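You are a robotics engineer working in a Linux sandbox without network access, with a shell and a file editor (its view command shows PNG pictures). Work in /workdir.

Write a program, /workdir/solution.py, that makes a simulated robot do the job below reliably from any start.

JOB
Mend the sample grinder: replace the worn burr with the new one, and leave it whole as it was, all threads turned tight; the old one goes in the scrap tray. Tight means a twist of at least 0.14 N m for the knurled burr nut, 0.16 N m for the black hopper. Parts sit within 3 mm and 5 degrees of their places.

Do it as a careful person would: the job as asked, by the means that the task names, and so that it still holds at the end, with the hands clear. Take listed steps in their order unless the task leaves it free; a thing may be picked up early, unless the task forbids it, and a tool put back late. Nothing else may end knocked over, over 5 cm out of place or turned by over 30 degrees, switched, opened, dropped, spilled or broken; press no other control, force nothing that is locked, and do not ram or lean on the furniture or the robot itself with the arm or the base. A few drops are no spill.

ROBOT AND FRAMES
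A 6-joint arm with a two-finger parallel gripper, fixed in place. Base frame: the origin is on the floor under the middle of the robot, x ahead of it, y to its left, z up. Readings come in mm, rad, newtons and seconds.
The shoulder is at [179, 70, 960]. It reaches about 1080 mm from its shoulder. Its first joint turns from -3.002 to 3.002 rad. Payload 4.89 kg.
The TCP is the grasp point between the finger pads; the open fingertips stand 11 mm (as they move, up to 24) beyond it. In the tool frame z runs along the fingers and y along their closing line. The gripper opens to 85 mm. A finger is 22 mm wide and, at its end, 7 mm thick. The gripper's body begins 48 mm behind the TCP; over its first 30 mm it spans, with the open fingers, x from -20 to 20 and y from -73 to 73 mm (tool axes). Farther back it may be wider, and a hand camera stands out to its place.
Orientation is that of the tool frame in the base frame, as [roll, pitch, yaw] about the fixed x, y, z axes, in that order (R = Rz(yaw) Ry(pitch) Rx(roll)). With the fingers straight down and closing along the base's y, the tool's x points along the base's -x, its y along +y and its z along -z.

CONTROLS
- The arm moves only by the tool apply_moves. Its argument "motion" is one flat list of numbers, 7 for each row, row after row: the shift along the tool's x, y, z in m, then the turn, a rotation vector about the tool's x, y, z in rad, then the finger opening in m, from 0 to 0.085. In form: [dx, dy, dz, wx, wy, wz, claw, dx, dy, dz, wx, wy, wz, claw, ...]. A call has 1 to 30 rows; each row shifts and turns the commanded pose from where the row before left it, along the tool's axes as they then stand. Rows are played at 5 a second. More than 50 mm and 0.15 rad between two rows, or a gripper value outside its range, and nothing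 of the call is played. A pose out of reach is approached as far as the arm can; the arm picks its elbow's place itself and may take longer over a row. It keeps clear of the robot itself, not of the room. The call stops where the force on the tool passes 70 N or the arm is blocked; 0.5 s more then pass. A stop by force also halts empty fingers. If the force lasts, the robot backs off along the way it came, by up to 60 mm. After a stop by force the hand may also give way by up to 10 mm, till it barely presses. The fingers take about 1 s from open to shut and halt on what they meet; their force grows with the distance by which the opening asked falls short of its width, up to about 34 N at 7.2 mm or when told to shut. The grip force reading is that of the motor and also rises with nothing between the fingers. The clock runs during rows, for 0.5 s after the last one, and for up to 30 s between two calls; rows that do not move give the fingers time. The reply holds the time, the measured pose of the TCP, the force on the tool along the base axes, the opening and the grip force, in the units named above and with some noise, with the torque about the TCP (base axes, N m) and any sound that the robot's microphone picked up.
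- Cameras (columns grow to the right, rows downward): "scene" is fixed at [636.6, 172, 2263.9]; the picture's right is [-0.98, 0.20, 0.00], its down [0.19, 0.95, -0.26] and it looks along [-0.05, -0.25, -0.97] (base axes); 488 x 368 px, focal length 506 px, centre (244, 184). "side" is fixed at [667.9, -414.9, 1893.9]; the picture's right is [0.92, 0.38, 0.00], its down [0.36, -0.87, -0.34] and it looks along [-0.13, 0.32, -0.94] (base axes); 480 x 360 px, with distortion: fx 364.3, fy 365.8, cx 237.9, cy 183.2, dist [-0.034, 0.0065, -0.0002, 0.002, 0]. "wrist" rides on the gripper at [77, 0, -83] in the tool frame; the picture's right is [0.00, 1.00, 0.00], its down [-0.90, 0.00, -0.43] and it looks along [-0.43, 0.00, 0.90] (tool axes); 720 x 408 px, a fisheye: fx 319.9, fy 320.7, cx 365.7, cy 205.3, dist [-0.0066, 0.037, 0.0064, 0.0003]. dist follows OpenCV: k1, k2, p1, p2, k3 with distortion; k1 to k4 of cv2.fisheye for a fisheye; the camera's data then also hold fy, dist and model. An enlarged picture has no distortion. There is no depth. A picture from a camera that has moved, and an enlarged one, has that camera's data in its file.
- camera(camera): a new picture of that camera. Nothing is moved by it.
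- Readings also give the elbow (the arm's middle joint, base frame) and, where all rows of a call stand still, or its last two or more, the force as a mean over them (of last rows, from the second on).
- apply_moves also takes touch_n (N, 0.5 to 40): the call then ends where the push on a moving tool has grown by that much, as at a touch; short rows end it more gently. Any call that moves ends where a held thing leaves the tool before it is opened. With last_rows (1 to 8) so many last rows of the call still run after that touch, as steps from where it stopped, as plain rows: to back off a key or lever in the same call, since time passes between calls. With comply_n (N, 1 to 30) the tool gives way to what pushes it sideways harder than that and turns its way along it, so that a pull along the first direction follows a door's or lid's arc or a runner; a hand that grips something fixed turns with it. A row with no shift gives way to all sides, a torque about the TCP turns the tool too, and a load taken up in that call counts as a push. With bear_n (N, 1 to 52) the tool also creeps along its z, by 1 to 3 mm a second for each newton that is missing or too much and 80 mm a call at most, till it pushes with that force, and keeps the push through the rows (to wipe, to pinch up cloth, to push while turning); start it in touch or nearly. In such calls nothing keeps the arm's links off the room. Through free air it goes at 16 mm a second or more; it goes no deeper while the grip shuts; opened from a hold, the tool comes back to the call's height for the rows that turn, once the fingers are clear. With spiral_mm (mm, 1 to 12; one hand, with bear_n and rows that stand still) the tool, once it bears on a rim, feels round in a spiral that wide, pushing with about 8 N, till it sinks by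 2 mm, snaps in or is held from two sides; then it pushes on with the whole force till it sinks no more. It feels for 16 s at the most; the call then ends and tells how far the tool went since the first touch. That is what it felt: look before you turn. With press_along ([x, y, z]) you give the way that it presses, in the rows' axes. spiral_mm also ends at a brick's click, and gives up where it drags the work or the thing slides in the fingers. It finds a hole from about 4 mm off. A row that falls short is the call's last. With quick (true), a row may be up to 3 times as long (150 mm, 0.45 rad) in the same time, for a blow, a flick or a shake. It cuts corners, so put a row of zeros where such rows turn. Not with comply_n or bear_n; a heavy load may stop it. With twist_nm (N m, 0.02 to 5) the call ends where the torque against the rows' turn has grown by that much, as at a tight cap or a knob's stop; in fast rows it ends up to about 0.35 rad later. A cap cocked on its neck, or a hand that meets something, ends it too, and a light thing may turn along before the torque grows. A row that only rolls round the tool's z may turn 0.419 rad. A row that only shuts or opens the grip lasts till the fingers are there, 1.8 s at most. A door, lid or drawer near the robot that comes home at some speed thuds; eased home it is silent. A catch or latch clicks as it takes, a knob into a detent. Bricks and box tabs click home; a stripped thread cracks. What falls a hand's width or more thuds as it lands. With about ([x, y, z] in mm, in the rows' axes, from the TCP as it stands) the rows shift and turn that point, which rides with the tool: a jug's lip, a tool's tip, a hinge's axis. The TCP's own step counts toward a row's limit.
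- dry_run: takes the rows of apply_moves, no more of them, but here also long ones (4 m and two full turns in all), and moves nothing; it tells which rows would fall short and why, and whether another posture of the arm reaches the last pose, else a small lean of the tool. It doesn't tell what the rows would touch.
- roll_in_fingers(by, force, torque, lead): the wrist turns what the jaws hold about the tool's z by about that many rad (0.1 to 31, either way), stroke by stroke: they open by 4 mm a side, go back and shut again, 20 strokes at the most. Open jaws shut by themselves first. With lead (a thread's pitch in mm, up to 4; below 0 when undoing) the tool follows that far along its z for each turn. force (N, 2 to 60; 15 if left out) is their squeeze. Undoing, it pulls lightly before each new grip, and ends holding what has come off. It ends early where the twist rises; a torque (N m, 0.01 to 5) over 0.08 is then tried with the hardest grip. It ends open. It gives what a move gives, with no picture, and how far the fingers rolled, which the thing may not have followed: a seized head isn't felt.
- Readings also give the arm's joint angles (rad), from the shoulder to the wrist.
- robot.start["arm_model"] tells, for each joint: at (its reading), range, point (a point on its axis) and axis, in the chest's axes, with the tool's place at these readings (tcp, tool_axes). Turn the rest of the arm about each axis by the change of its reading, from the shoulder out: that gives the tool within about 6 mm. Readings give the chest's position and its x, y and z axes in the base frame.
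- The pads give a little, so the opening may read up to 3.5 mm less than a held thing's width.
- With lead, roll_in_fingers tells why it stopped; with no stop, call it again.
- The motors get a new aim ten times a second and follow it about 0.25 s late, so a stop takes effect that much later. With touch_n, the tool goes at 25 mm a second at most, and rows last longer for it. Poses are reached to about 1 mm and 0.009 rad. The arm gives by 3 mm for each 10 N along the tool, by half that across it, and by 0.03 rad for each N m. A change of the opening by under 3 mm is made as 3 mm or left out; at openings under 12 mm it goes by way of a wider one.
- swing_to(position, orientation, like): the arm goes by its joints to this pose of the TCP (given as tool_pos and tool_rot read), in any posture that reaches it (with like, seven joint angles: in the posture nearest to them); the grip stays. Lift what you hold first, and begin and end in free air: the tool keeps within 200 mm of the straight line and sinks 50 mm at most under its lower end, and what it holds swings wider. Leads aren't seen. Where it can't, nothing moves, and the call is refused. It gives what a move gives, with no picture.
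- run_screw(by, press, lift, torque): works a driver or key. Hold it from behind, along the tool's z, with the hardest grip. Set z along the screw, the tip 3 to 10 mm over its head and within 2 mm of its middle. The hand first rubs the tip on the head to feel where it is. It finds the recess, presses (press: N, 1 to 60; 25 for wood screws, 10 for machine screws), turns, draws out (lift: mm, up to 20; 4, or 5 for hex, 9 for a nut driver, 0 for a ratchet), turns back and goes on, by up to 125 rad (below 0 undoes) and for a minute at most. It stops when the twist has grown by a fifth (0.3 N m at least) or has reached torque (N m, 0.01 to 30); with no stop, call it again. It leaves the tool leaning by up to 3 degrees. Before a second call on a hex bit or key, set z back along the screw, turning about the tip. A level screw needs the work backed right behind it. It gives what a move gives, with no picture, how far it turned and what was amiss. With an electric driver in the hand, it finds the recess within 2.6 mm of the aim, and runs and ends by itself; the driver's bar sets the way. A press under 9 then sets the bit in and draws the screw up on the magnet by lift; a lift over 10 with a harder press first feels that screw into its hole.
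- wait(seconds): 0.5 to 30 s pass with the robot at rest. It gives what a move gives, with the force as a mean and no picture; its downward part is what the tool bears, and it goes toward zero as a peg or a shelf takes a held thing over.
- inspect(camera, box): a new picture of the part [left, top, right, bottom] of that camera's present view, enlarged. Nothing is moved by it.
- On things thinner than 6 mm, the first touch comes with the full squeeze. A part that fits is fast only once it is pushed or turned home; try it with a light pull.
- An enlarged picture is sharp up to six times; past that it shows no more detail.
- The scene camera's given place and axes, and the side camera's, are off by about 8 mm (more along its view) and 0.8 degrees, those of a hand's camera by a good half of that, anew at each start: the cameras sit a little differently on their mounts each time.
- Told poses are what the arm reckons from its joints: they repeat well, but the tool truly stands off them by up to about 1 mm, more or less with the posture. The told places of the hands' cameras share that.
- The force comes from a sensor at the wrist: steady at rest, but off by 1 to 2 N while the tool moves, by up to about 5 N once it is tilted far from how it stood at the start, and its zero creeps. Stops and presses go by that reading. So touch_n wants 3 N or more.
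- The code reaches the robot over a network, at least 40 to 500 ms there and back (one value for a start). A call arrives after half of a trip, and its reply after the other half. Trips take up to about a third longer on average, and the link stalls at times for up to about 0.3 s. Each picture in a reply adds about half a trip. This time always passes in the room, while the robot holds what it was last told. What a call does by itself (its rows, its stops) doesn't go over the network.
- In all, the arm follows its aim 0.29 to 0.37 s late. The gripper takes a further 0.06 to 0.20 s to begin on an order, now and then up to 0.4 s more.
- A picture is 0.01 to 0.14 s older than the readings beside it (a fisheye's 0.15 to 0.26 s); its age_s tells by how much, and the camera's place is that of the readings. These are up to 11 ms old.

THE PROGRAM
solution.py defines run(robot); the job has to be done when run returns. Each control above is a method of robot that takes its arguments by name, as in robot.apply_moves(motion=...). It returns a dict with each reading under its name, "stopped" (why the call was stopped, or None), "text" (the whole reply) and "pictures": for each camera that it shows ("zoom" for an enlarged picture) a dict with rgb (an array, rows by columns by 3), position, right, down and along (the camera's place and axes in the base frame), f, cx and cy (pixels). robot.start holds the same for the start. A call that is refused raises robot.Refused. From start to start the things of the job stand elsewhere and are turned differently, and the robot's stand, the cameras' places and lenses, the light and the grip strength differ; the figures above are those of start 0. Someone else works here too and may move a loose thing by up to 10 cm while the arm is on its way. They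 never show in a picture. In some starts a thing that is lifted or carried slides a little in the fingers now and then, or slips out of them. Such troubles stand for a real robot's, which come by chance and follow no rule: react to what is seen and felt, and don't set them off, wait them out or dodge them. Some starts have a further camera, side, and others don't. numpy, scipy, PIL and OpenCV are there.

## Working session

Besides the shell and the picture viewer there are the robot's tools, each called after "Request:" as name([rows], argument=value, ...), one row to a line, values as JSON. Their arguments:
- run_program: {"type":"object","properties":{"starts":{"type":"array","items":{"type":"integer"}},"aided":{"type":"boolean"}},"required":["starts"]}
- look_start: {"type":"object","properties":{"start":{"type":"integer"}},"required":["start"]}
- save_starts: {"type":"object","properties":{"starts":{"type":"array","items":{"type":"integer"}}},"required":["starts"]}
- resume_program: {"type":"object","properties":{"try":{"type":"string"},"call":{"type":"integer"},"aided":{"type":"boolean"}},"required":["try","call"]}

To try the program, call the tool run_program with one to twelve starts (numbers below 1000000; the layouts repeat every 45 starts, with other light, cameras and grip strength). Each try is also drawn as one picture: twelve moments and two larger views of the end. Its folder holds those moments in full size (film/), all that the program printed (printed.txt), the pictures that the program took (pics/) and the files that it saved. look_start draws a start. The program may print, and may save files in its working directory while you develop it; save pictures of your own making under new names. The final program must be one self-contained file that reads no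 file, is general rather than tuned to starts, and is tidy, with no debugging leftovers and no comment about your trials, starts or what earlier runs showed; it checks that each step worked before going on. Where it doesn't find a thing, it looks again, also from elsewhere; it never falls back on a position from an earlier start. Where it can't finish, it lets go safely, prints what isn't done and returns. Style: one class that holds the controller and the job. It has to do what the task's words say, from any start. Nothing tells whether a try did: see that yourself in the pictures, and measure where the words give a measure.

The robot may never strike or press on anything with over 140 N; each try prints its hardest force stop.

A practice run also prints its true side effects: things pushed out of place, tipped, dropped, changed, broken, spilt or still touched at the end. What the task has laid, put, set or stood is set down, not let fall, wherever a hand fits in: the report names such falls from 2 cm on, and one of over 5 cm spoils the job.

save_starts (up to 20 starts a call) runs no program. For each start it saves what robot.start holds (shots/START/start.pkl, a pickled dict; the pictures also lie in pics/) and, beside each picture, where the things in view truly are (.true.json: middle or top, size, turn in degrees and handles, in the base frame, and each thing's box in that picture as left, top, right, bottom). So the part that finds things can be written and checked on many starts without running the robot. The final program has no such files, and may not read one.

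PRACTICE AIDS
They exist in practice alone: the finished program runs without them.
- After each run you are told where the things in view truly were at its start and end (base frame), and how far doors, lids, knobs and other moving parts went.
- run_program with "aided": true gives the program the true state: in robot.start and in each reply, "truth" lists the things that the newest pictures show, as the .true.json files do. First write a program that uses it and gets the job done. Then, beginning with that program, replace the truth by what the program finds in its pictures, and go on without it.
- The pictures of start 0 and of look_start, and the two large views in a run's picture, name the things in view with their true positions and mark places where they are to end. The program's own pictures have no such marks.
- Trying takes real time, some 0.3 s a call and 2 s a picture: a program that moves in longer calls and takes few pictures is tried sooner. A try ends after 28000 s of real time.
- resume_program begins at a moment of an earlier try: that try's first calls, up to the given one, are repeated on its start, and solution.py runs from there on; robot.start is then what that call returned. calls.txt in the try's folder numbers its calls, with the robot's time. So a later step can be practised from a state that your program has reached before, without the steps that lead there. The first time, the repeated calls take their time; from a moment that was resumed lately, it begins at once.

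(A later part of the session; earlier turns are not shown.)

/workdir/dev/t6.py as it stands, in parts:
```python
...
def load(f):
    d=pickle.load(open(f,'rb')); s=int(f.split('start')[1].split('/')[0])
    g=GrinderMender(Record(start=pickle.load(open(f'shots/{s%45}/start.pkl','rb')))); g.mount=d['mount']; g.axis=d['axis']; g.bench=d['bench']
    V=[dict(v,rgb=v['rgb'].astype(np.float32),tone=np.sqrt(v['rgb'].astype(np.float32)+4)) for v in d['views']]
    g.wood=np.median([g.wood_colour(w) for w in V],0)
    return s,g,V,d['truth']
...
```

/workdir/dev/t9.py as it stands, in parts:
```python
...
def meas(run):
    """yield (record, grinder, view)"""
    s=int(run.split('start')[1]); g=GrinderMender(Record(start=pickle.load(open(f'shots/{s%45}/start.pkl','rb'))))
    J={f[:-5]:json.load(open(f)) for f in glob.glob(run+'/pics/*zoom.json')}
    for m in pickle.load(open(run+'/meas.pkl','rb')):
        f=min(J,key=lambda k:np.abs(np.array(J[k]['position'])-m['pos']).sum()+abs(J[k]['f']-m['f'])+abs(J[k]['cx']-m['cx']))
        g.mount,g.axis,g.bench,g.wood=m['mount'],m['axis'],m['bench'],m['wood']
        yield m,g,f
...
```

```bash
cd /workdir
for s in 57 59 91 61 90 92 62 60; do echo "== $s $(grep -m1 -o 'gf .*' runs/021_start$s/log.txt)"; awk '/> screw_on nut/{p=1} /> fit ring/{p=0} p' runs/021_start$s/log.txt | awk '/\. torque/{printf "%s ",$5; next} /stop at|tighten/{printf "\n[%s %s] ", $4,$6}' | tr -d '()' | grep tighten; grep 'break nut' runs/021_start$s/log.txt | cut -c13-; python3 - <<EOF
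import pickle
m=[x for x in pickle.load(open('runs/021_start$s/meas.pkl','rb')) if x['name']=='nut' and x['truth']]
print('yaw',[x['truth']['yaw'] for x in m[-8:]])
EOF
done
```

```text
== 57 gf 36.2
[tighten ] 0.115 0.155 0.125 0.095 0.075 0.075 0.145 0.175 0.185 0.205 0.205 0.225 
break nut (0.11 0.08 0.06 0.06 0.05 0.00 0.01 -0.01 -0.02 -0.04 -0.05 -0.03 -0.05 -0.02)
yaw [-128.0, -128.0, -128.0, -128.0, -127.0, -127.0, -127.0, -127.0]
== 59 gf 38.6
[tighten ] 0.135 0.145 0.115 0.065 0.055 0.165 0.175 0.185 0.215 0.175 0.175 0.305 
break nut (0.13 0.09 0.09 0.08 0.05 0.06 0.02 0.03 0.01 -0.01 -0.03 -0.03 -0.03 -0.02)
yaw [138.0, 122.0, 122.0, 122.0, 122.0, 122.0, 122.0, 122.0]
== 91 gf 21.8
[tighten ] 0.105 0.115 0.115 0.095 0.035 0.055 0.145 0.155 0.185 0.215 0.285 
break nut (0.14 0.11 0.13 0.11 0.11 0.09 0.05 0.05 0.04 -0.01 0.09 0.10 0.11 0.14)
yaw [65.0, 50.0, 50.0, 50.0, 50.0, 50.0, 50.0, 50.0]
== 61 gf 22.6
[tighten ] 0.105 0.065 0.045 0.015 0.095 0.125 0.135 0.185 0.155 0.195 0.235 
break nut (0.11 0.13 0.08 0.07 0.05 0.04 0.04 0.03 0.01 -0.03 -0.04 0.07 0.09 0.15)
yaw [-155.0, -167.0, -167.0, -167.0, -167.0, -167.0, -167.0, -167.0]
== 90 gf 27.4
[tighten ] 0.090 0.100 0.120 0.230 
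break nut (0.11 0.09 0.09 0.06 0.00 0.06 0.14 0.15 0.17 0.11 0.10 0.09 0.09 0.07)
yaw [25.0, 12.0, 12.0, 12.0, 12.0, 12.0, 12.0, 12.0]
== 92 gf 34.5
[tighten ] 0.120 0.150 0.200 0.160 0.240 
break nut (0.18 0.16 0.14 0.13 0.11 0.09 0.06 0.04 0.05 0.02 0.03 0.03 0.02 0.02)
yaw [-178.0, 169.0, 169.0, 169.0, 169.0, 169.0, 169.0, 169.0]
== 62 gf 22.0
[tighten ] 0.180 0.210 0.200 0.180 0.170 0.170 0.150 0.160 0.150 0.130 0.150 0.110 0.120 0.110 0.100 0.080 0.080 0.060 0.050 0.040 0.030 0.020 -0.010 0.020 -0.020 0.060 0.110 0.140 0.150 0.220 
break nut (0.12 0.10 0.09 0.07 0.05 0.04 0.04 0.12 0.17 0.18 0.19 0.21 0.17 0.14)
yaw [116.0, 116.0, 116.0, 116.0, 118.0, 118.0, 118.0, 118.0]
== 60 gf 32.1
[tighten ] 0.110 0.110 0.150 0.140 0.050 0.060 0.050 0.020 0.140 0.200 0.190 0.210 0.280 
break nut (0.24 0.18 0.17 0.10 0.16 0.11 0.02 0.06 0.03 0.06 0.13 0.18 0.15 0.09)
yaw [40.0, 24.0, 24.0, 24.0, 24.0, 24.0, 24.0, 24.0]
```

```bash
cd /workdir && grep -h DROP runs/021_*/log.txt | cut -c13- | tr '\n' ';' | sed 's/DROP //g'; echo; for s in 58 63; do echo "== $s"; awk '/DROP new burr/{p=1} p' runs/021_start$s/log.txt | grep -v -E '^ *[0-9]+ +[0-9.]+ (> (clear|find_loose|pick|fit|look_at)|! (fit|pick|find_loose)|< )' | cut -c6-185 | head -22; done
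```

```text
hopper from (149 1 185) to (103 -7 38) tilt 84;nut from (62 -36 215) to (82 -101 7) tilt 180;worn burr from (154 -39 55) to (-0 -0 155) tilt 0;new burr from (-0 1 219) to (-120 84 12) tilt 0;ring from (0 0 228) to (1 0 151) tilt 0;nut from (-161 -10 74) to (-156 -46 9) tilt 90;worn burr from (-0 -0 217) to (-0 -1 155) tilt 0;ring from (25 180 58) to (13 180 16) tilt 0;hopper from (1 -0 258) to (-0 0 183) tilt 0;new burr from (142 0 136) to (172 -13 18) tilt 110;hopper from (0 0 257) to (-0 0 183) tilt 0;ring from (0 0 208) to (0 -0 151) tilt 0;worn burr from (0 -0 217) to (0 -0 155) tilt 0;hopper from (18 10 270) to (133 67 44) tilt 76;worn burr from (35 -20 220) to (1 -0 155) tilt 0;nut from (-55 158 54) to (-57 149 7) tilt 180;ring from (82 0 230) to (125 -4 16) tilt 180;ring from (-180 -48 61) to (-154 -75 16) tilt 0;new burr from (-108 207 47) to (-110 206 12) tilt 0;nut from (143 -71 70) to (143 -75 7) tilt 0;hopper from (54 -31 270) to (156 -70 42) tilt 0;hopper from (-0 0 248) to (-0 0 183) tilt 0;nut from (-122 71 127) to (-107 63 7) tilt 0;
== 58
 585.6 DROP new burr from (-0 1 219) to (-120 84 12) tilt 0
 592.0    m new burr r=0.34 q=0.57 c=(647.9 -302.7 1086.6) n=(0.0 0.0) err(116.9 -80.7 152.6) truetilt 0 (-0.16 -0.19)True
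 592.0    m new burr r=0.55 q=0.81 c=(639.1 -297.0 1097.9) n=(0.0 0.0) err(108.1 -75.0 163.9) truetilt 0 (-0.16 -0.20)True
 596.6    m new burr r=0.22 q=0.40 c=(652.6 -308.1 1077.0) n=(0.0 0.0) err(121.6 -86.1 143.0) truetilt 0 (-0.15 -0.18)True
 596.6    m new burr r=0.43 q=0.62 c=(644.4 -302.0 1081.1) n=(0.0 0.0) err(113.4 -80.0 147.1) truetilt 0 (-0.15 -0.18)True
 601.2    m neck r=0.69 q=0.73 c=(651.2 -305.7 1056.3) n=(0.0 0.0) vs axis(-0.1 0.4 -0.4) (-0.18 -0.27)True
 610.5    ~ {} stopped in row 2: the held thing left the tool p (650.8 -306.1 1103.6) F (-0.1 -0.2 -0.2) op 25.2
 615.8    m neck r=0.67 q=0.90 c=(651.5 -305.9 1055.3) n=(0.0 0.0) vs axis(0.4 -0.2 -1.4) (-0.18 -0.27)True
 629.0    m neck r=0.66 q=0.87 c=(651.3 -305.9 1055.7) n=(0.0 0.0) vs axis(-0.1 -0.1 -1.0) (-0.18 -0.27)True
 642.1    m neck r=0.66 q=0.62 c=(646.8 -304.7 1056.7) n=(0.0 0.0) vs axis(-4.5 1.2 0.1) (-0.15 -0.20)True
 644.6    m neck r=0.69 q=0.68 c=(647.0 -306.2 1056.5) n=(0.0 0.0) vs axis(-4.3 -0.3 -0.2) (-0.14 -0.17)True
 644.6    m neck r=0.62 q=0.61 c=(640.7 -304.4 1056.3) n=(0.0 0.0) vs axis(-10.6 1.5 -0.4) (-0.15 -0.19)True
 649.6    m neck r=0.69 q=0.85 c=(651.3 -306.6 1052.6) n=(0.0 0.0) vs axis(0.0 -0.6 -4.1) (-0.17 -0.26)True
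 665.0    m neck r=0.65 q=0.62 c=(646.3 -305.6 1057.5) n=(0.0 0.0) vs axis(-5.1 0.8 0.8) (-0.15 -0.18)True
 667.6    m neck r=0.69 q=0.69 c=(646.9 -306.1 1056.0) n=(0.0 0.0) vs axis(-4.5 0.3 -0.7) (-0.15 -0.17)True
 667.6    m neck r=0.62 q=0.58 c=(640.6 -304.1 1056.7) n=(0.0 0.0) vs axis(-10.8 2.3 0.0) (-0.15 -0.20)True
 672.6    m neck r=0.69 q=0.84 c=(651.1 -306.2 1052.5) n=(0.0 0.0) vs axis(-0.2 0.1 -4.2) (-0.18 -0.26)True
== 63
 330.9 DROP new burr from (142 0 136) to (172 -13 18) tilt 110
 338.5    m new burr r=0.91 q=0.90 c=(811.7 -247.5 935.7) n=(0.0 0.0) err(-18.3 38.5 -4.3) truetilt 110 (0.24 0.34)False
 338.5    m new burr r=0.60 q=0.97 c=(768.6 -407.0 900.9) n=(0.0 0.0) err(-61.4 -121.0 -39.1) truetilt 110 (0.08 0.89)False
 338.5    m new burr r=0.42 q=0.51 c=(818.8 -280.6 941.0) n=(0.0 0.0) err(-11.2 5.4 1.0) truetilt 110 (-0.17 -0.22)True
 358.2    lie new burr score 0.60 c=(830.0 -287.7 927.3) n=(0.80 -0.49 -0.34) tilt 110 err (0.0 -1.7 -0.7) truetilt 110 yaw -133.0
 358.2 > turn_over new burr
 393.9 ! turn_over InterruptedError('the fingers did not get hold of the new burr')
 405.7    m new burr r=0.88 q=1.00 c=(815.6 -244.4 933.9) n=(0.0 0.0) err(-15.4 39.6 -7.1) truetilt 111 (0.23 0.33)False
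 405.7    m new burr r=0.68 q=0.97 c=(766.2 -405.6 901.7) n=(0.0 0.0) err(-64.8 -121.6 -39.3) truetilt 111 (0.08 0.90)False
 425.0    lie new burr score 0.58 c=(830.9 -285.2 927.3) n=(0.80 -0.49 -0.34) tilt 110 err (-0.1 -1.2 -1.7) truetilt 111 yaw -134.0
 425.0 > turn_over new burr
 451.5 ! turn_over InterruptedError('the fingers did not get hold of the new burr')
 463.0    m new burr r=0.89 q=1.00 c=(819.4 -242.9 933.9) n=(0.0 0.0) err(-11.6 39.1 -7.1) truetilt 111 (0.23 0.31)False
 463.0    m new burr r=0.69 q=0.95 c=(766.1 -406.0 901.8) n=(0.0 0.0) err(-64.9 -124.0 -39.2) truetilt 111 (0.08 0.88)False
 482.3    lie new burr score 0.54 c=(830.9 -283.5 927.3) n=(0.75 -0.57 -0.34) tilt 110 err (-0.1 -1.5 -1.7) truetilt 111 yaw -136.0
 482.3 > turn_over new burr
 505.1 > lay_down
 518.6    ~ {'touch_n': 4.0} stopped in row 3: touch p (448.7 -256.0 958.9) F (0.8 0.9 -1.2) op 34.3
 518.6 ! lay_down InterruptedError('the new burr could not be laid down')
 518.6 ! turn_over InterruptedError('the new burr could not be laid down')
 521.5    ~ {} heard: thud | stopped in row 11: the held thing left the tool p (448.6 -256.2 1107.8) F (0.5 1.0 -0.7) op 24.0
 521.5 ! clear_hand InterruptedError('the new burr slipped out of the fingers')
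```

```bash
cd /workdir && echo == 64; tac runs/021_start64/log.txt | awk '{print} /DROP/{exit}' | tac | grep -E 'DROP|lie |changes|m hopper.*r=0.[5-9]' | cut -c6-165 | head -12; echo == 93; awk '/DROP nut/{p=1} p' runs/021_start93/log.txt | grep -E 'DROP|lie |~|turn_over| m ' | cut -c6-175 | head -9
```

```text
== 64
 691.8 DROP hopper from (18 10 270) to (133 67 44) tilt 76
 719.9    lie hopper score 0.35 c=(620.1 -375.8 1076.1) n=(0.98 0.17 -0.12) tilt 97 err (-167.9 -69.8 122.1) truetilt 76 yaw -51.0
 754.7    lie hopper score 0.38 c=(640.2 -301.4 952.7) n=(0.00 0.00 -1.00) tilt 180 err (-147.8 4.6 -1.3) truetilt 76 yaw -51.0
 754.7 > changes hopper
 808.0    lie hopper score 0.50 c=(787.2 -304.2 955.7) n=(0.87 0.50 0.00) tilt 90 err (-0.8 1.8 1.7) truetilt 76 yaw -51.0
 838.9    lie hopper score 0.39 c=(635.8 -316.9 952.7) n=(0.00 0.00 1.00) tilt 0 err (-152.2 -10.9 -1.3) truetilt 76 yaw -51.0
 868.9    lie hopper score 0.46 c=(786.9 -305.6 955.4) n=(0.83 0.50 0.26) tilt 75 err (-1.1 0.4 1.4) truetilt 76 yaw -51.0
 899.9    lie hopper score 0.40 c=(677.5 -370.4 952.7) n=(0.00 0.00 1.00) tilt 0 err (-110.5 -64.4 -1.3) truetilt 76 yaw -51.0
== 93
 294.4 DROP nut from (-122 71 127) to (-107 63 7) tilt 0
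 303.6    m nut r=0.90 q=1.00 c=(459.9 -180.1 923.7) n=(0.0 0.0) err(-0.1 -1.1 -0.8) truetilt 0 (0.05 0.81)True
 321.7    lie nut score 0.99 c=(459.6 -179.8 917.6) n=(0.00 0.00 1.00) tilt 0 err (-0.4 -0.8 0.6) truetilt 0 yaw 155.0
 347.7    m nut r=0.88 q=0.98 c=(459.7 -179.8 924.7) n=(0.0 0.0) err(-0.3 -0.8 0.2) truetilt 0 (0.11 0.96)True
 352.2    ~ {'touch_n': 5.0} stopped in row 9: touch p (456.0 -176.3 946.1) F (-0.7 -0.5 1.7) op 40.4
 359.5    m nut r=0.67 q=1.00 c=(436.1 -282.0 950.1) n=(0.0 0.0) err(-23.9 -103.0 25.6) truetilt 0 (-0.16 -0.21)False
 359.5    m nut r=0.89 q=1.00 c=(459.8 -180.0 923.7) n=(0.0 0.0) err(-0.2 -1.0 -0.8) truetilt 0 (0.05 0.81)True
 377.8    lie nut score 0.98 c=(459.6 -180.3 917.6) n=(0.00 0.00 -1.00) tilt 180 err (-0.4 -1.3 0.6) truetilt 0 yaw 155.0
 404.8    m nut r=0.89 q=0.98 c=(459.8 -179.8 924.8) n=(0.0 0.0) err(-0.2 -0.8 0.3) truetilt 0 (0.11 0.97)True
```

```bash
cd /workdir && wc -l dev/main.py && cat mk.sh && sed -n 1,420p dev/main.py
```

```text
1435 dev/main.py
#!/bin/bash
cd /workdir; cat dev/main.py dev/wrap.py $1 > solution.py; python3 -c "import ast;ast.parse(open('solution.py').read())"
"""Replace the sample grinder's worn burr.

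Lengths are in mm, angles in rad, torques in N m. A part's foot is the middle
of its underside, its face the flat ring on its top. The tool's twist is its
turn about the vertical, counted from the direction in which the arm points.
"""
from types import SimpleNamespace as Record

import cv2
import numpy as np
from scipy.ndimage import maximum_filter1d
from scipy.optimize import least_squares
from scipy.spatial import ConvexHull
from scipy.spatial.transform import Rotation

UP = np.array([0., 0., 1.])

# shape: heights and radii of the outside; radii: edges of the face; bore: inner radius of the underside;
# lying: tilt when on its side; seat: foot over the bench when assembled; grip: TCP over the foot; width: between the fingers;
# thread: length that is screwed; tight, torque: least and aimed twist.
BURR = dict(shape=((0, 16.5), (9.5, 16.5), (24, 11.45)), height=24, outer=16.5, radii=(11.45, 4.35), bore=4.35,
            lying=1.92, seat=143, grip=27.5, width=33, thread=0)
PARTS = {
    'hopper': Record(shape=((0, 35.5), (33, 35.5), (40, 28.6), (85, 28.6)), height=85, outer=35.5, radii=(28.6, 25.6),
                     bore=32, lying=1.69, seat=136, grip=72, width=57.5, thread=4.5, pitch=2., tight=.16, torque=.25),
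    'ring': Record(shape=((0, 26), (32, 26)), height=32, outer=26, radii=(26., 22.), bore=22.7,
                   lying=1.57, seat=135, grip=34, width=52, thread=0),
    'nut': Record(shape=((0, 10.35), (15, 10.35)), height=15, outer=10.35, radii=(10.35, 4.2), bore=4.2,
                  lying=1.57, seat=167, grip=26, width=20.4, thread=7.3, pitch=1.25, tight=.14, torque=.22),
    'worn burr': Record(**BURR),
    'new burr': Record(**BURR),
    'neck': Record(height=11.7, radii=(31.5, 26.8), seat=135),
}
SHAFT_TIP = 178
TRAY = Record(length=108, width=83, height=22, floor=4)
WALL = 180  # behind the front edge of the instruction card
BENCH_GUESS = 910
CARRY = 27  # a load's least height over the bench
STROKE = 2.75
LEANS = -.45, 1.2  # how far the hand can lean on the bench, with its camera below and above
ATTEMPTS = 6


class GrinderMender:
    """Arm control, vision and the job.

    InterruptedError means that a step went wrong and may be tried again,
    RuntimeError that the job cannot be finished.
    """

    def __init__(self, robot):
        self.robot = robot
        self.reading = robot.start
        self.aim = self.tool_pose()
        self.claw = 85.
        self.read_arm_model(robot.start)
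        lens = self.make_view(robot.start['pictures']['wrist'], True)
        position, rotation = self.aim
        self.lens = dict(lens, position=(lens['position'] - position) @ rotation, axes=lens['axes'] @ rotation)
        self.mount = np.zeros(6)
        self.bench = BENCH_GUESS
        self.axis = None
        self.wood = None
        self.chart = None
        self.card = None
        self.tray = None
        self.stack = {name: PARTS[name].seat for name in ('worn burr', 'nut', 'ring', 'hopper')}
        self.places = {}
        self.spots = {}
        self.fallen = set()
        self.first_views = []
        self.nut_normal = UP
        self.retries = 0
        self.held = None
        self.hold = None

    # ---- Geometry of the arm

    def read_arm_model(self, start):
        model = start['arm_model']
        points, axes = np.array(model['point']), np.array(model['axis'])
        self.base = points[0] + start['chest position']
        self.upper_arm = np.linalg.norm(np.cross(points[3] - points[1], axes[1]))
        self.forearm = np.linalg.norm(np.cross(points[4] - points[3], axes[1]))
        self.side_offset = (points[6] - points[0]) @ axes[1]
        self.wrist_offset = abs((points[6] - points[4]) @ axes[5])
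        self.hand_length = (model['tcp'] - points[5]) @ axes[6]

    def tool_pose(self):
        return (np.array(self.reading['tool_pos'], float),
                Rotation.from_euler('xyz', self.reading['tool_rot']).as_matrix())

    def heading(self, point):
        """The first joint's angle when the wrist stands over this point."""
        x, y, _ = point - self.base
        return np.arctan2(y, x) - np.arcsin(self.side_offset / max(np.hypot(x, y), self.side_offset))

    def wrist_joints(self, position, rotation):
        """The three wrist joints from the hand inward, and the normal of the arm's plane."""
        last = position - self.hand_length * rotation[:, 2]
        heading = self.heading(last)
        normal = np.array([-np.sin(heading), np.cos(heading), 0])
        middle = last - self.wrist_offset * self.unit(np.cross(rotation[:, 2], normal))
        return last, middle, middle - self.side_offset * normal, normal

    def within_reach(self, position, rotation, pivot=None):
        """The pose, leaned outward about a point of the tool as far as the arm's length demands."""
        if pivot is None:
            pivot = self.hold.foot if self.held else np.zeros(3)
        fixed = position + rotation @ pivot
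        for _ in range(200):
            *_, first, normal = self.wrist_joints(position, rotation)
            if np.linalg.norm(first - self.base) <= self.upper_arm + self.forearm - 4.5:
                break
            rotation = Rotation.from_rotvec(-.004 * normal).as_matrix() @ rotation
            position = fixed - rotation @ pivot
        return position, rotation

    @staticmethod
    def unit(vector):
        return vector / (np.linalg.norm(vector, axis=-1, keepdims=True) + 1e-12)

    @classmethod
    def swing(cls, start, end):
        """The rotation vector of the least turn from one direction to another."""
        axis = np.cross(start, end) + [1e-8, 0, 0]
        return cls.unit(axis) * np.arctan2(np.linalg.norm(axis), start @ end)

    @staticmethod
    def orient(yaw, lean=(0, 0, 0)):
        return (Rotation.from_rotvec(lean) * Rotation.from_euler('xyz', [np.pi, 0, np.pi + yaw])).as_matrix()

    def yaw_and_lean(self, position, rotation):
        lean = self.swing(-UP, rotation[:, 2])
        ahead = Rotation.from_rotvec(-lean).apply(-rotation[:, 0])
        heading = self.heading(position)
        return heading + (np.arctan2(ahead[1], ahead[0]) - heading + np.pi) % (2 * np.pi) - np.pi, lean

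    def twist(self):
        return self.yaw_and_lean(*self.aim)[0] - self.heading(self.aim[0])

    # ---- Keeping clear

    def obstacles(self, ignore):
        """Upright cylinders as x, y, radius and height over the bench."""
        things = [[*foot[:2], PARTS[name].outer, PARTS[name].height]
                  for name, foot in self.places.items() if name != ignore]
        if self.axis is not None:
            things += [[*self.axis[:2], radius, height] for radius, height in
                       ((120, 10), (85, 118), (54, 138), (36, self.stack_height()))]
        if self.tray is not None and ignore != 'tray':
            things.append([*self.tray.centre[:2], 62, TRAY.height])
        return np.array(things).reshape(-1, 4)

    def stack_height(self):
        return max([SHAFT_TIP] + [height + PARTS[name].height for name, height in self.stack.items()])

    def body(self, position, rotation, claw):
        """Spheres that cover the hand, its load, the wrist and the forearm."""
        spheres = [[0, 0, z, 44] for z in (-100, -140, -180)] + [[77, y, -92, 24] for y in (-10, 10)]
        for side in (-1, 1):
            spheres += [[0, side * (claw / 2 + 2), 12, 11], [0, side * (claw / 2 + 7), -15, 14],
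                        [0, side * (claw / 4 + 32), -45, 21], [0, side * 38, -70, 22]]
        if self.held:
            spheres += [[*point, 0] for point in self.hold.rims]
        spheres = np.array(spheres, float)
        last, middle, first, normal = self.wrist_joints(position, rotation)
        span = np.linalg.norm(first - self.base)
        along = (span ** 2 + self.upper_arm ** 2 - self.forearm ** 2) / (2 * span)
        toward = (first - self.base) / span
        elbow = self.base + along * toward + np.sqrt(max(self.upper_arm ** 2 - along ** 2, 0)) * np.cross(toward, normal)
        arm = [last, middle, (middle + first) / 2] + [first + share * (elbow - first) for share in (0, .2, .4, .6)]
        return np.vstack([position + spheres[:, :3] @ rotation.T, arm]), np.r_[spheres[:, 3], np.full(len(arm), 55)]

    def gaps(self, position, rotation, claw=None, ignore=None, lift=0.):
        """The least distance of the robot from the bench and from each obstacle, for one lift or an array of them."""
        centres, radii = self.body(position, rotation, self.claw if claw is None else claw)
        heights = centres[:, 2] - self.bench + np.array(lift)[..., None]
        gaps = [heights] + [np.maximum(np.hypot(*(centres[:, :2] - [x, y]).T) - radius, heights - height)
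                            for x, y, radius, height in self.obstacles(ignore)]
        if self.card is not None:
            along, behind, _ = ((centres - self.card.centre) @ self.card.axes).T
            slope = .94 * (np.abs(behind - 96) - 96 + .36 * heights)
            gaps += [np.maximum(np.maximum(slope, np.abs(along) - 225), heights - 267), WALL - behind + 0 * heights]
        return np.moveaxis((np.array(gaps) - radii).min(-1), 0, -1)

    def crowding(self, position, rotation, claw=None, ignore=None):
        bench, *others = self.gaps(position, rotation, claw, ignore)
        others = np.array(others)
        return np.sum(np.minimum(others - 25, 0) ** 2 + 40 * np.minimum(others - 3, 0) ** 2) + 100 * min(bench + 2, 0) ** 2

    # ---- Moving

    def play(self, rows, **options):
        """Play rows of shift and turn. Returns the reason for a stop, if there was one."""
        shifts, turns = zip(*rows)
        rows = list(zip(np.diff(np.cumsum([np.zeros(3), *shifts], 0).round(1), axis=0), turns))
        for first in range(0, len(rows), 30):
            chunk = rows[first:first + 30]
            motion = [float(value) for shift, turn in chunk for value in (*(shift / 1000), *turn, self.claw / 1000)]
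            self.reading = self.robot.apply_moves(motion=motion, **options)
            self.follow(chunk)
            if self.held and self.reading['opening'] < PARTS[self.held].width - 6:
                name, self.held = self.held, None
                self.places[name] = self.on_bench(self.aim[0])
                self.fallen.add(name)
                raise InterruptedError(f'the {name} slipped out of the fingers')
            if self.reading['stopped']:
                if not options:
                    raise InterruptedError(self.reading['stopped'])
                return self.reading['stopped']
        return None

    def follow(self, rows):
        """Keep track of the commanded pose, from which the next rows start."""
        position, rotation = self.aim
        reached, turned = self.tool_pose()
        trail = [self.aim]
        for shift, turn in rows:
            trail += [(position + rotation @ shift * share, rotation @ Rotation.from_rotvec(turn * share).as_matrix())
                      for share in (.25, .5, .75, 1)]
            position, rotation = trail[-1]
        if self.reading['stopped']:
            position, rotation = min(trail, key=lambda pose: np.linalg.norm(pose[0] - reached)
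                                     + 50 * np.linalg.norm(pose[1] - turned))
        if (np.linalg.norm(reached - position) > 5 or np.linalg.norm(turned - rotation) > .06
                or 'now the measured one' in self.reading['text']):
            position, rotation = reached, turned
        elif not self.reading['stopped'] and np.linalg.norm(sum(shift for shift, _ in rows)) > 20:
            position = position + .35 * (reached - position)
            rotation = rotation @ Rotation.from_rotvec(.35 * Rotation.from_matrix(rotation.T @ turned).as_rotvec()).as_matrix()
        self.aim = position, rotation

    @staticmethod
    def pause(count):
        return [(np.zeros(3), np.zeros(3))] * count

    def path(self, start, end, pace, extra=0):
        """Poses along a straight line, no farther apart than the pace."""
        (yaw0, lean0), (yaw1, lean1) = self.yaw_and_lean(*start), self.yaw_and_lean(*end)
        turn = np.hypot(yaw1 - yaw0, np.linalg.norm(lean1 - lean0))
        count = int(max(np.linalg.norm(end[0] - start[0]) / pace, turn / .135)) + 1 + extra
        return [self.within_reach(start[0] + share * (end[0] - start[0]),
                                  self.orient(yaw0 + share * (yaw1 - yaw0), lean0 + share * (lean1 - lean0)))
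                for share in np.linspace(0, 1, count + 1)[1:]]

    def rows_between(self, start, end, pace):
        for extra in range(100):
            poses = [start] + self.path(start, end, pace, extra)
            rows = [((p1 - p0) @ r0, Rotation.from_matrix(r0.T @ r1).as_rotvec())
                    for (p0, r0), (p1, r1) in zip(poses, poses[1:])]
            if all(np.linalg.norm(shift) < 49 and np.linalg.norm(turn) < .148 for shift, turn in rows):
                break
        return rows, poses[-1]

    def glide(self, *poses, pace=40., rest=0, **options):
        """Move in straight lines through the poses."""
        rows, start = [], self.aim
        for pose in poses:
            leg, start = self.rows_between(start, self.within_reach(*pose), pace)
            rows += leg
        return self.play(rows + self.pause(rest), **options)

    def route(self, *corners):
        """A way from the present pose through others that goes over what is in the way. A load stays low."""
        poses = [self.aim]
        for corner in corners:
            poses += self.path(poses[-1], corner, 25. if self.held else 38.)
        margins = np.clip(np.minimum(self.gaps(*poses[0]), self.gaps(*poses[-1])) - 1, 3, 15)
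        levels = self.bench + np.arange(450, 0, -5.)
        blocked = [(self.gaps(*pose, lift=levels - pose[0][2]) < margins).any(-1) for pose in poses]
        heights = maximum_filter1d([levels[flags].max(initial=self.bench) + 5 for flags in blocked], 3)
        if self.held:
            heights = np.maximum(heights, [self.bench + CARRY - (self.hold.rims @ r[2]).min() for _, r in poses])
        route = [(np.r_[p[:2], height if self.held and 0 < index < len(poses) - 1 else max(height, p[2])], r)
                 for index, ((p, r), height) in enumerate(zip(poses, heights))]
        return route + poses[-1:]

    def risk(self, route):
        """How likely the load is to be lost on a route: the longer, higher and nearer to the bench's edge, the more."""
        points = np.array([position for position, _ in [self.aim] + route])
        middles = (points[1:] + points[:-1]) / 2
        falls = middles[:, 2] - self.bench - PARTS[self.held].grip
        lengths = np.maximum(np.linalg.norm(np.diff(points, axis=0), axis=1), 25)
        return np.sum(lengths * (falls ** 2 + 600) * np.exp(-self.inland(middles) / 120))

    def travel(self, position, rotation):
        """Move to a pose and come to rest. A load takes the safest of several ways."""
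        end = self.within_reach(position, rotation)
        route = self.route(end)
        if self.held and np.linalg.norm((end[0] - self.aim[0])[:2]) > 90:
            poses = self.path(self.aim, end, 50.)
            halfway = poses[len(poses) // 2]
            detours = [self.route((np.r_[point[:2], halfway[0][2]], halfway[1]), end)
                       for point in self.axis + self.circle(165, 0, 12) if np.hypot(*(point - self.base)[:2]) < 840]
            route = min([route] + detours, key=self.risk)
        self.glide(*route, pace=26. if self.held else 40., rest=2)

    def rise(self, height, pace=15.):
        self.glide((self.aim[0] + height * UP, self.aim[1]), pace=pace)

    def feel(self, position, rotation, force=4.):
        """Move slowly to a pose. Returns whether something was touched on the way."""
        return bool(self.glide((position, rotation), pace=2.5, touch_n=force))

    def roll(self, angle, pitch=0., pace=.4, **options):
        """Turn about the tool's axis, clockwise from above, following a thread's pitch."""
        count = int(abs(angle) / pace) + 1
        step = angle / count
        return self.play([(UP * pitch * step / (2 * np.pi), UP * step)] * count, **options)

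    def set_claw(self, opening):
        self.claw = float(np.clip(opening, 0, 85))
        self.play(self.pause(2))

    def grip(self, name):
        part = PARTS[name]
        self.set_claw(part.width - 9)
        if not part.width - 4 < self.reading['opening'] < 2 * part.outer + 4:
            raise InterruptedError(f'the fingers did not get hold of the {name}')

    def release(self, name):
        self.held = None
        self.set_claw(max(PARTS[name].width, self.reading['opening']) + 16)

    # ---- Pictures

    @staticmethod
    def make_view(picture, on_hand):
        rgb = picture['rgb'].astype(np.float32)
        axes = Rotation.from_matrix([picture['right'], picture['down'], picture['along']]).as_matrix()
        return dict(picture, rgb=rgb, tone=np.sqrt(rgb + 4), axes=axes, on_hand=on_hand)

    def snapshot(self, camera='wrist'):
        return dict(self.make_view(self.robot.camera(camera=camera)['pictures'][camera], camera == 'wrist'), pose=self.aim)

    def close_up(self, centre, radius):
        """An enlarged wrist picture of a level disc, or None if that is out of view."""
        position, rotation = self.tool_pose()
        lens = dict(self.lens, position=position + rotation @ self.lens['position'], axes=self.lens['axes'] @ rotation.T)
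        pixels = self.project(lens, centre + self.circle(radius, 0))
        size = lens['rgb'].shape[1::-1]
        low, high = np.clip([pixels.min(0) - 4, pixels.max(0) + 4], 0, size).astype(int)
        if (high - low).min() < 20:
            return None
        box = [int(value) for value in (*low, *high)]
        return self.make_view(self.robot.inspect(camera='wrist', box=box)['pictures']['zoom'], True)

    def camera_pose(self, view, mount=None):
        if not view['on_hand']:
            return view['position'], view['axes']
        mount = self.mount if mount is None else mount
        return view['position'] + mount[:3] @ view['axes'], Rotation.from_rotvec(mount[3:]).as_matrix() @ view['axes']

    def project(self, view, points):
        origin, axes = self.camera_pose(view)
        x, y, z = np.moveaxis((points - origin) @ axes.T, -1, 0)
        off_axis = np.hypot(x, y) + 1e-9
        k = view.get('dist', np.zeros(4))
        if view.get('model') == 'fisheye':
            angle = np.arctan2(off_axis, z)
            scale = angle * np.polyval([k[3], k[2], k[1], k[0], 1], angle ** 2) / off_axis
        else:
            z = np.maximum(z, 1.)
            scale = np.polyval([k[1], k[0], 1], np.minimum(off_axis / z, 1.5) ** 2) / z
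        return np.stack([view['cx'] + view['f'] * scale * x, view['cy'] + view.get('fy', view['f']) * scale * y], -1) - .5

    def sample(self, view, points, layer='rgb'):
        """A picture's values at a 2D array of points in space, and which of them it shows."""
        pixels = self.project(view, points).astype(np.float32)
        height, width = view['rgb'].shape[:2]
        seen = ((pixels > 1) & (pixels < [width - 2, height - 2])).all(-1)
        return cv2.remap(view[layer], pixels, None, cv2.INTER_LINEAR, borderMode=cv2.BORDER_REPLICATE), seen

    @staticmethod
    def circle(radius, height, count=8):
        angles = np.linspace(0, 2 * np.pi, count, endpoint=False)
        return np.stack([radius * np.cos(angles), radius * np.sin(angles), np.full(count, float(height))], -1)

    @classmethod
    def grid(cls, centre, half, step, normal=UP):
        ticks = np.arange(-round(half / step), round(half / step) + 1) * step
        x, y = np.meshgrid(ticks, ticks)
        return centre + np.stack([x, y, 0 * x], -1) @ Rotation.from_rotvec(cls.swing(UP, normal)).as_matrix().T

    @classmethod
    def rims(cls, name, normal, count=8):
        """Circles round the outside of a part whose foot is at the origin."""
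        circles = np.array([cls.circle(radius, height, count) for height, radius in PARTS[name].shape])
        return circles @ Rotation.from_rotvec(cls.swing(UP, normal)).as_matrix().T

    @staticmethod
    def peaks(score, points, count, spacing, least):
        score, found = score.copy(), []
        while len(found) < count and score.max() > least:
            found.append(points[np.unravel_index(score.argmax(), score.shape)])
            score[np.linalg.norm(points - found[-1], axis=-1) < spacing] = -np.inf
        return found

    def on_bench(self, point, height=0.):
        return np.r_[point[:2], self.bench + height]

    # ---- Round faces

    @staticmethod
    def edges(tone):
        """A picture's edges as complex numbers: their size is 0 to 1, their angle twice that of the edge."""
        tone = cv2.GaussianBlur(tone, (0, 0), 1.)
        dx, dy = (np.atleast_3d(cv2.Sobel(tone, -1, *order, scale=1 / 8)) for order in ((1, 0), (0, 1)))
        return ((dx + 1j * dy) ** 2).sum(-1) / ((dx ** 2 + dy ** 2).sum(-1) + .02)

    def seen_edges(self, view, points):
        tone, seen = self.sample(view, points, 'tone')
        return self.edges(tone) * seen

    @staticmethod
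    def agreement(edges, pattern):
        return sum(cv2.filter2D(share(edges).astype(np.float32), -1, share(pattern), borderType=cv2.BORDER_CONSTANT)
                   for share in (np.real, np.imag))
```

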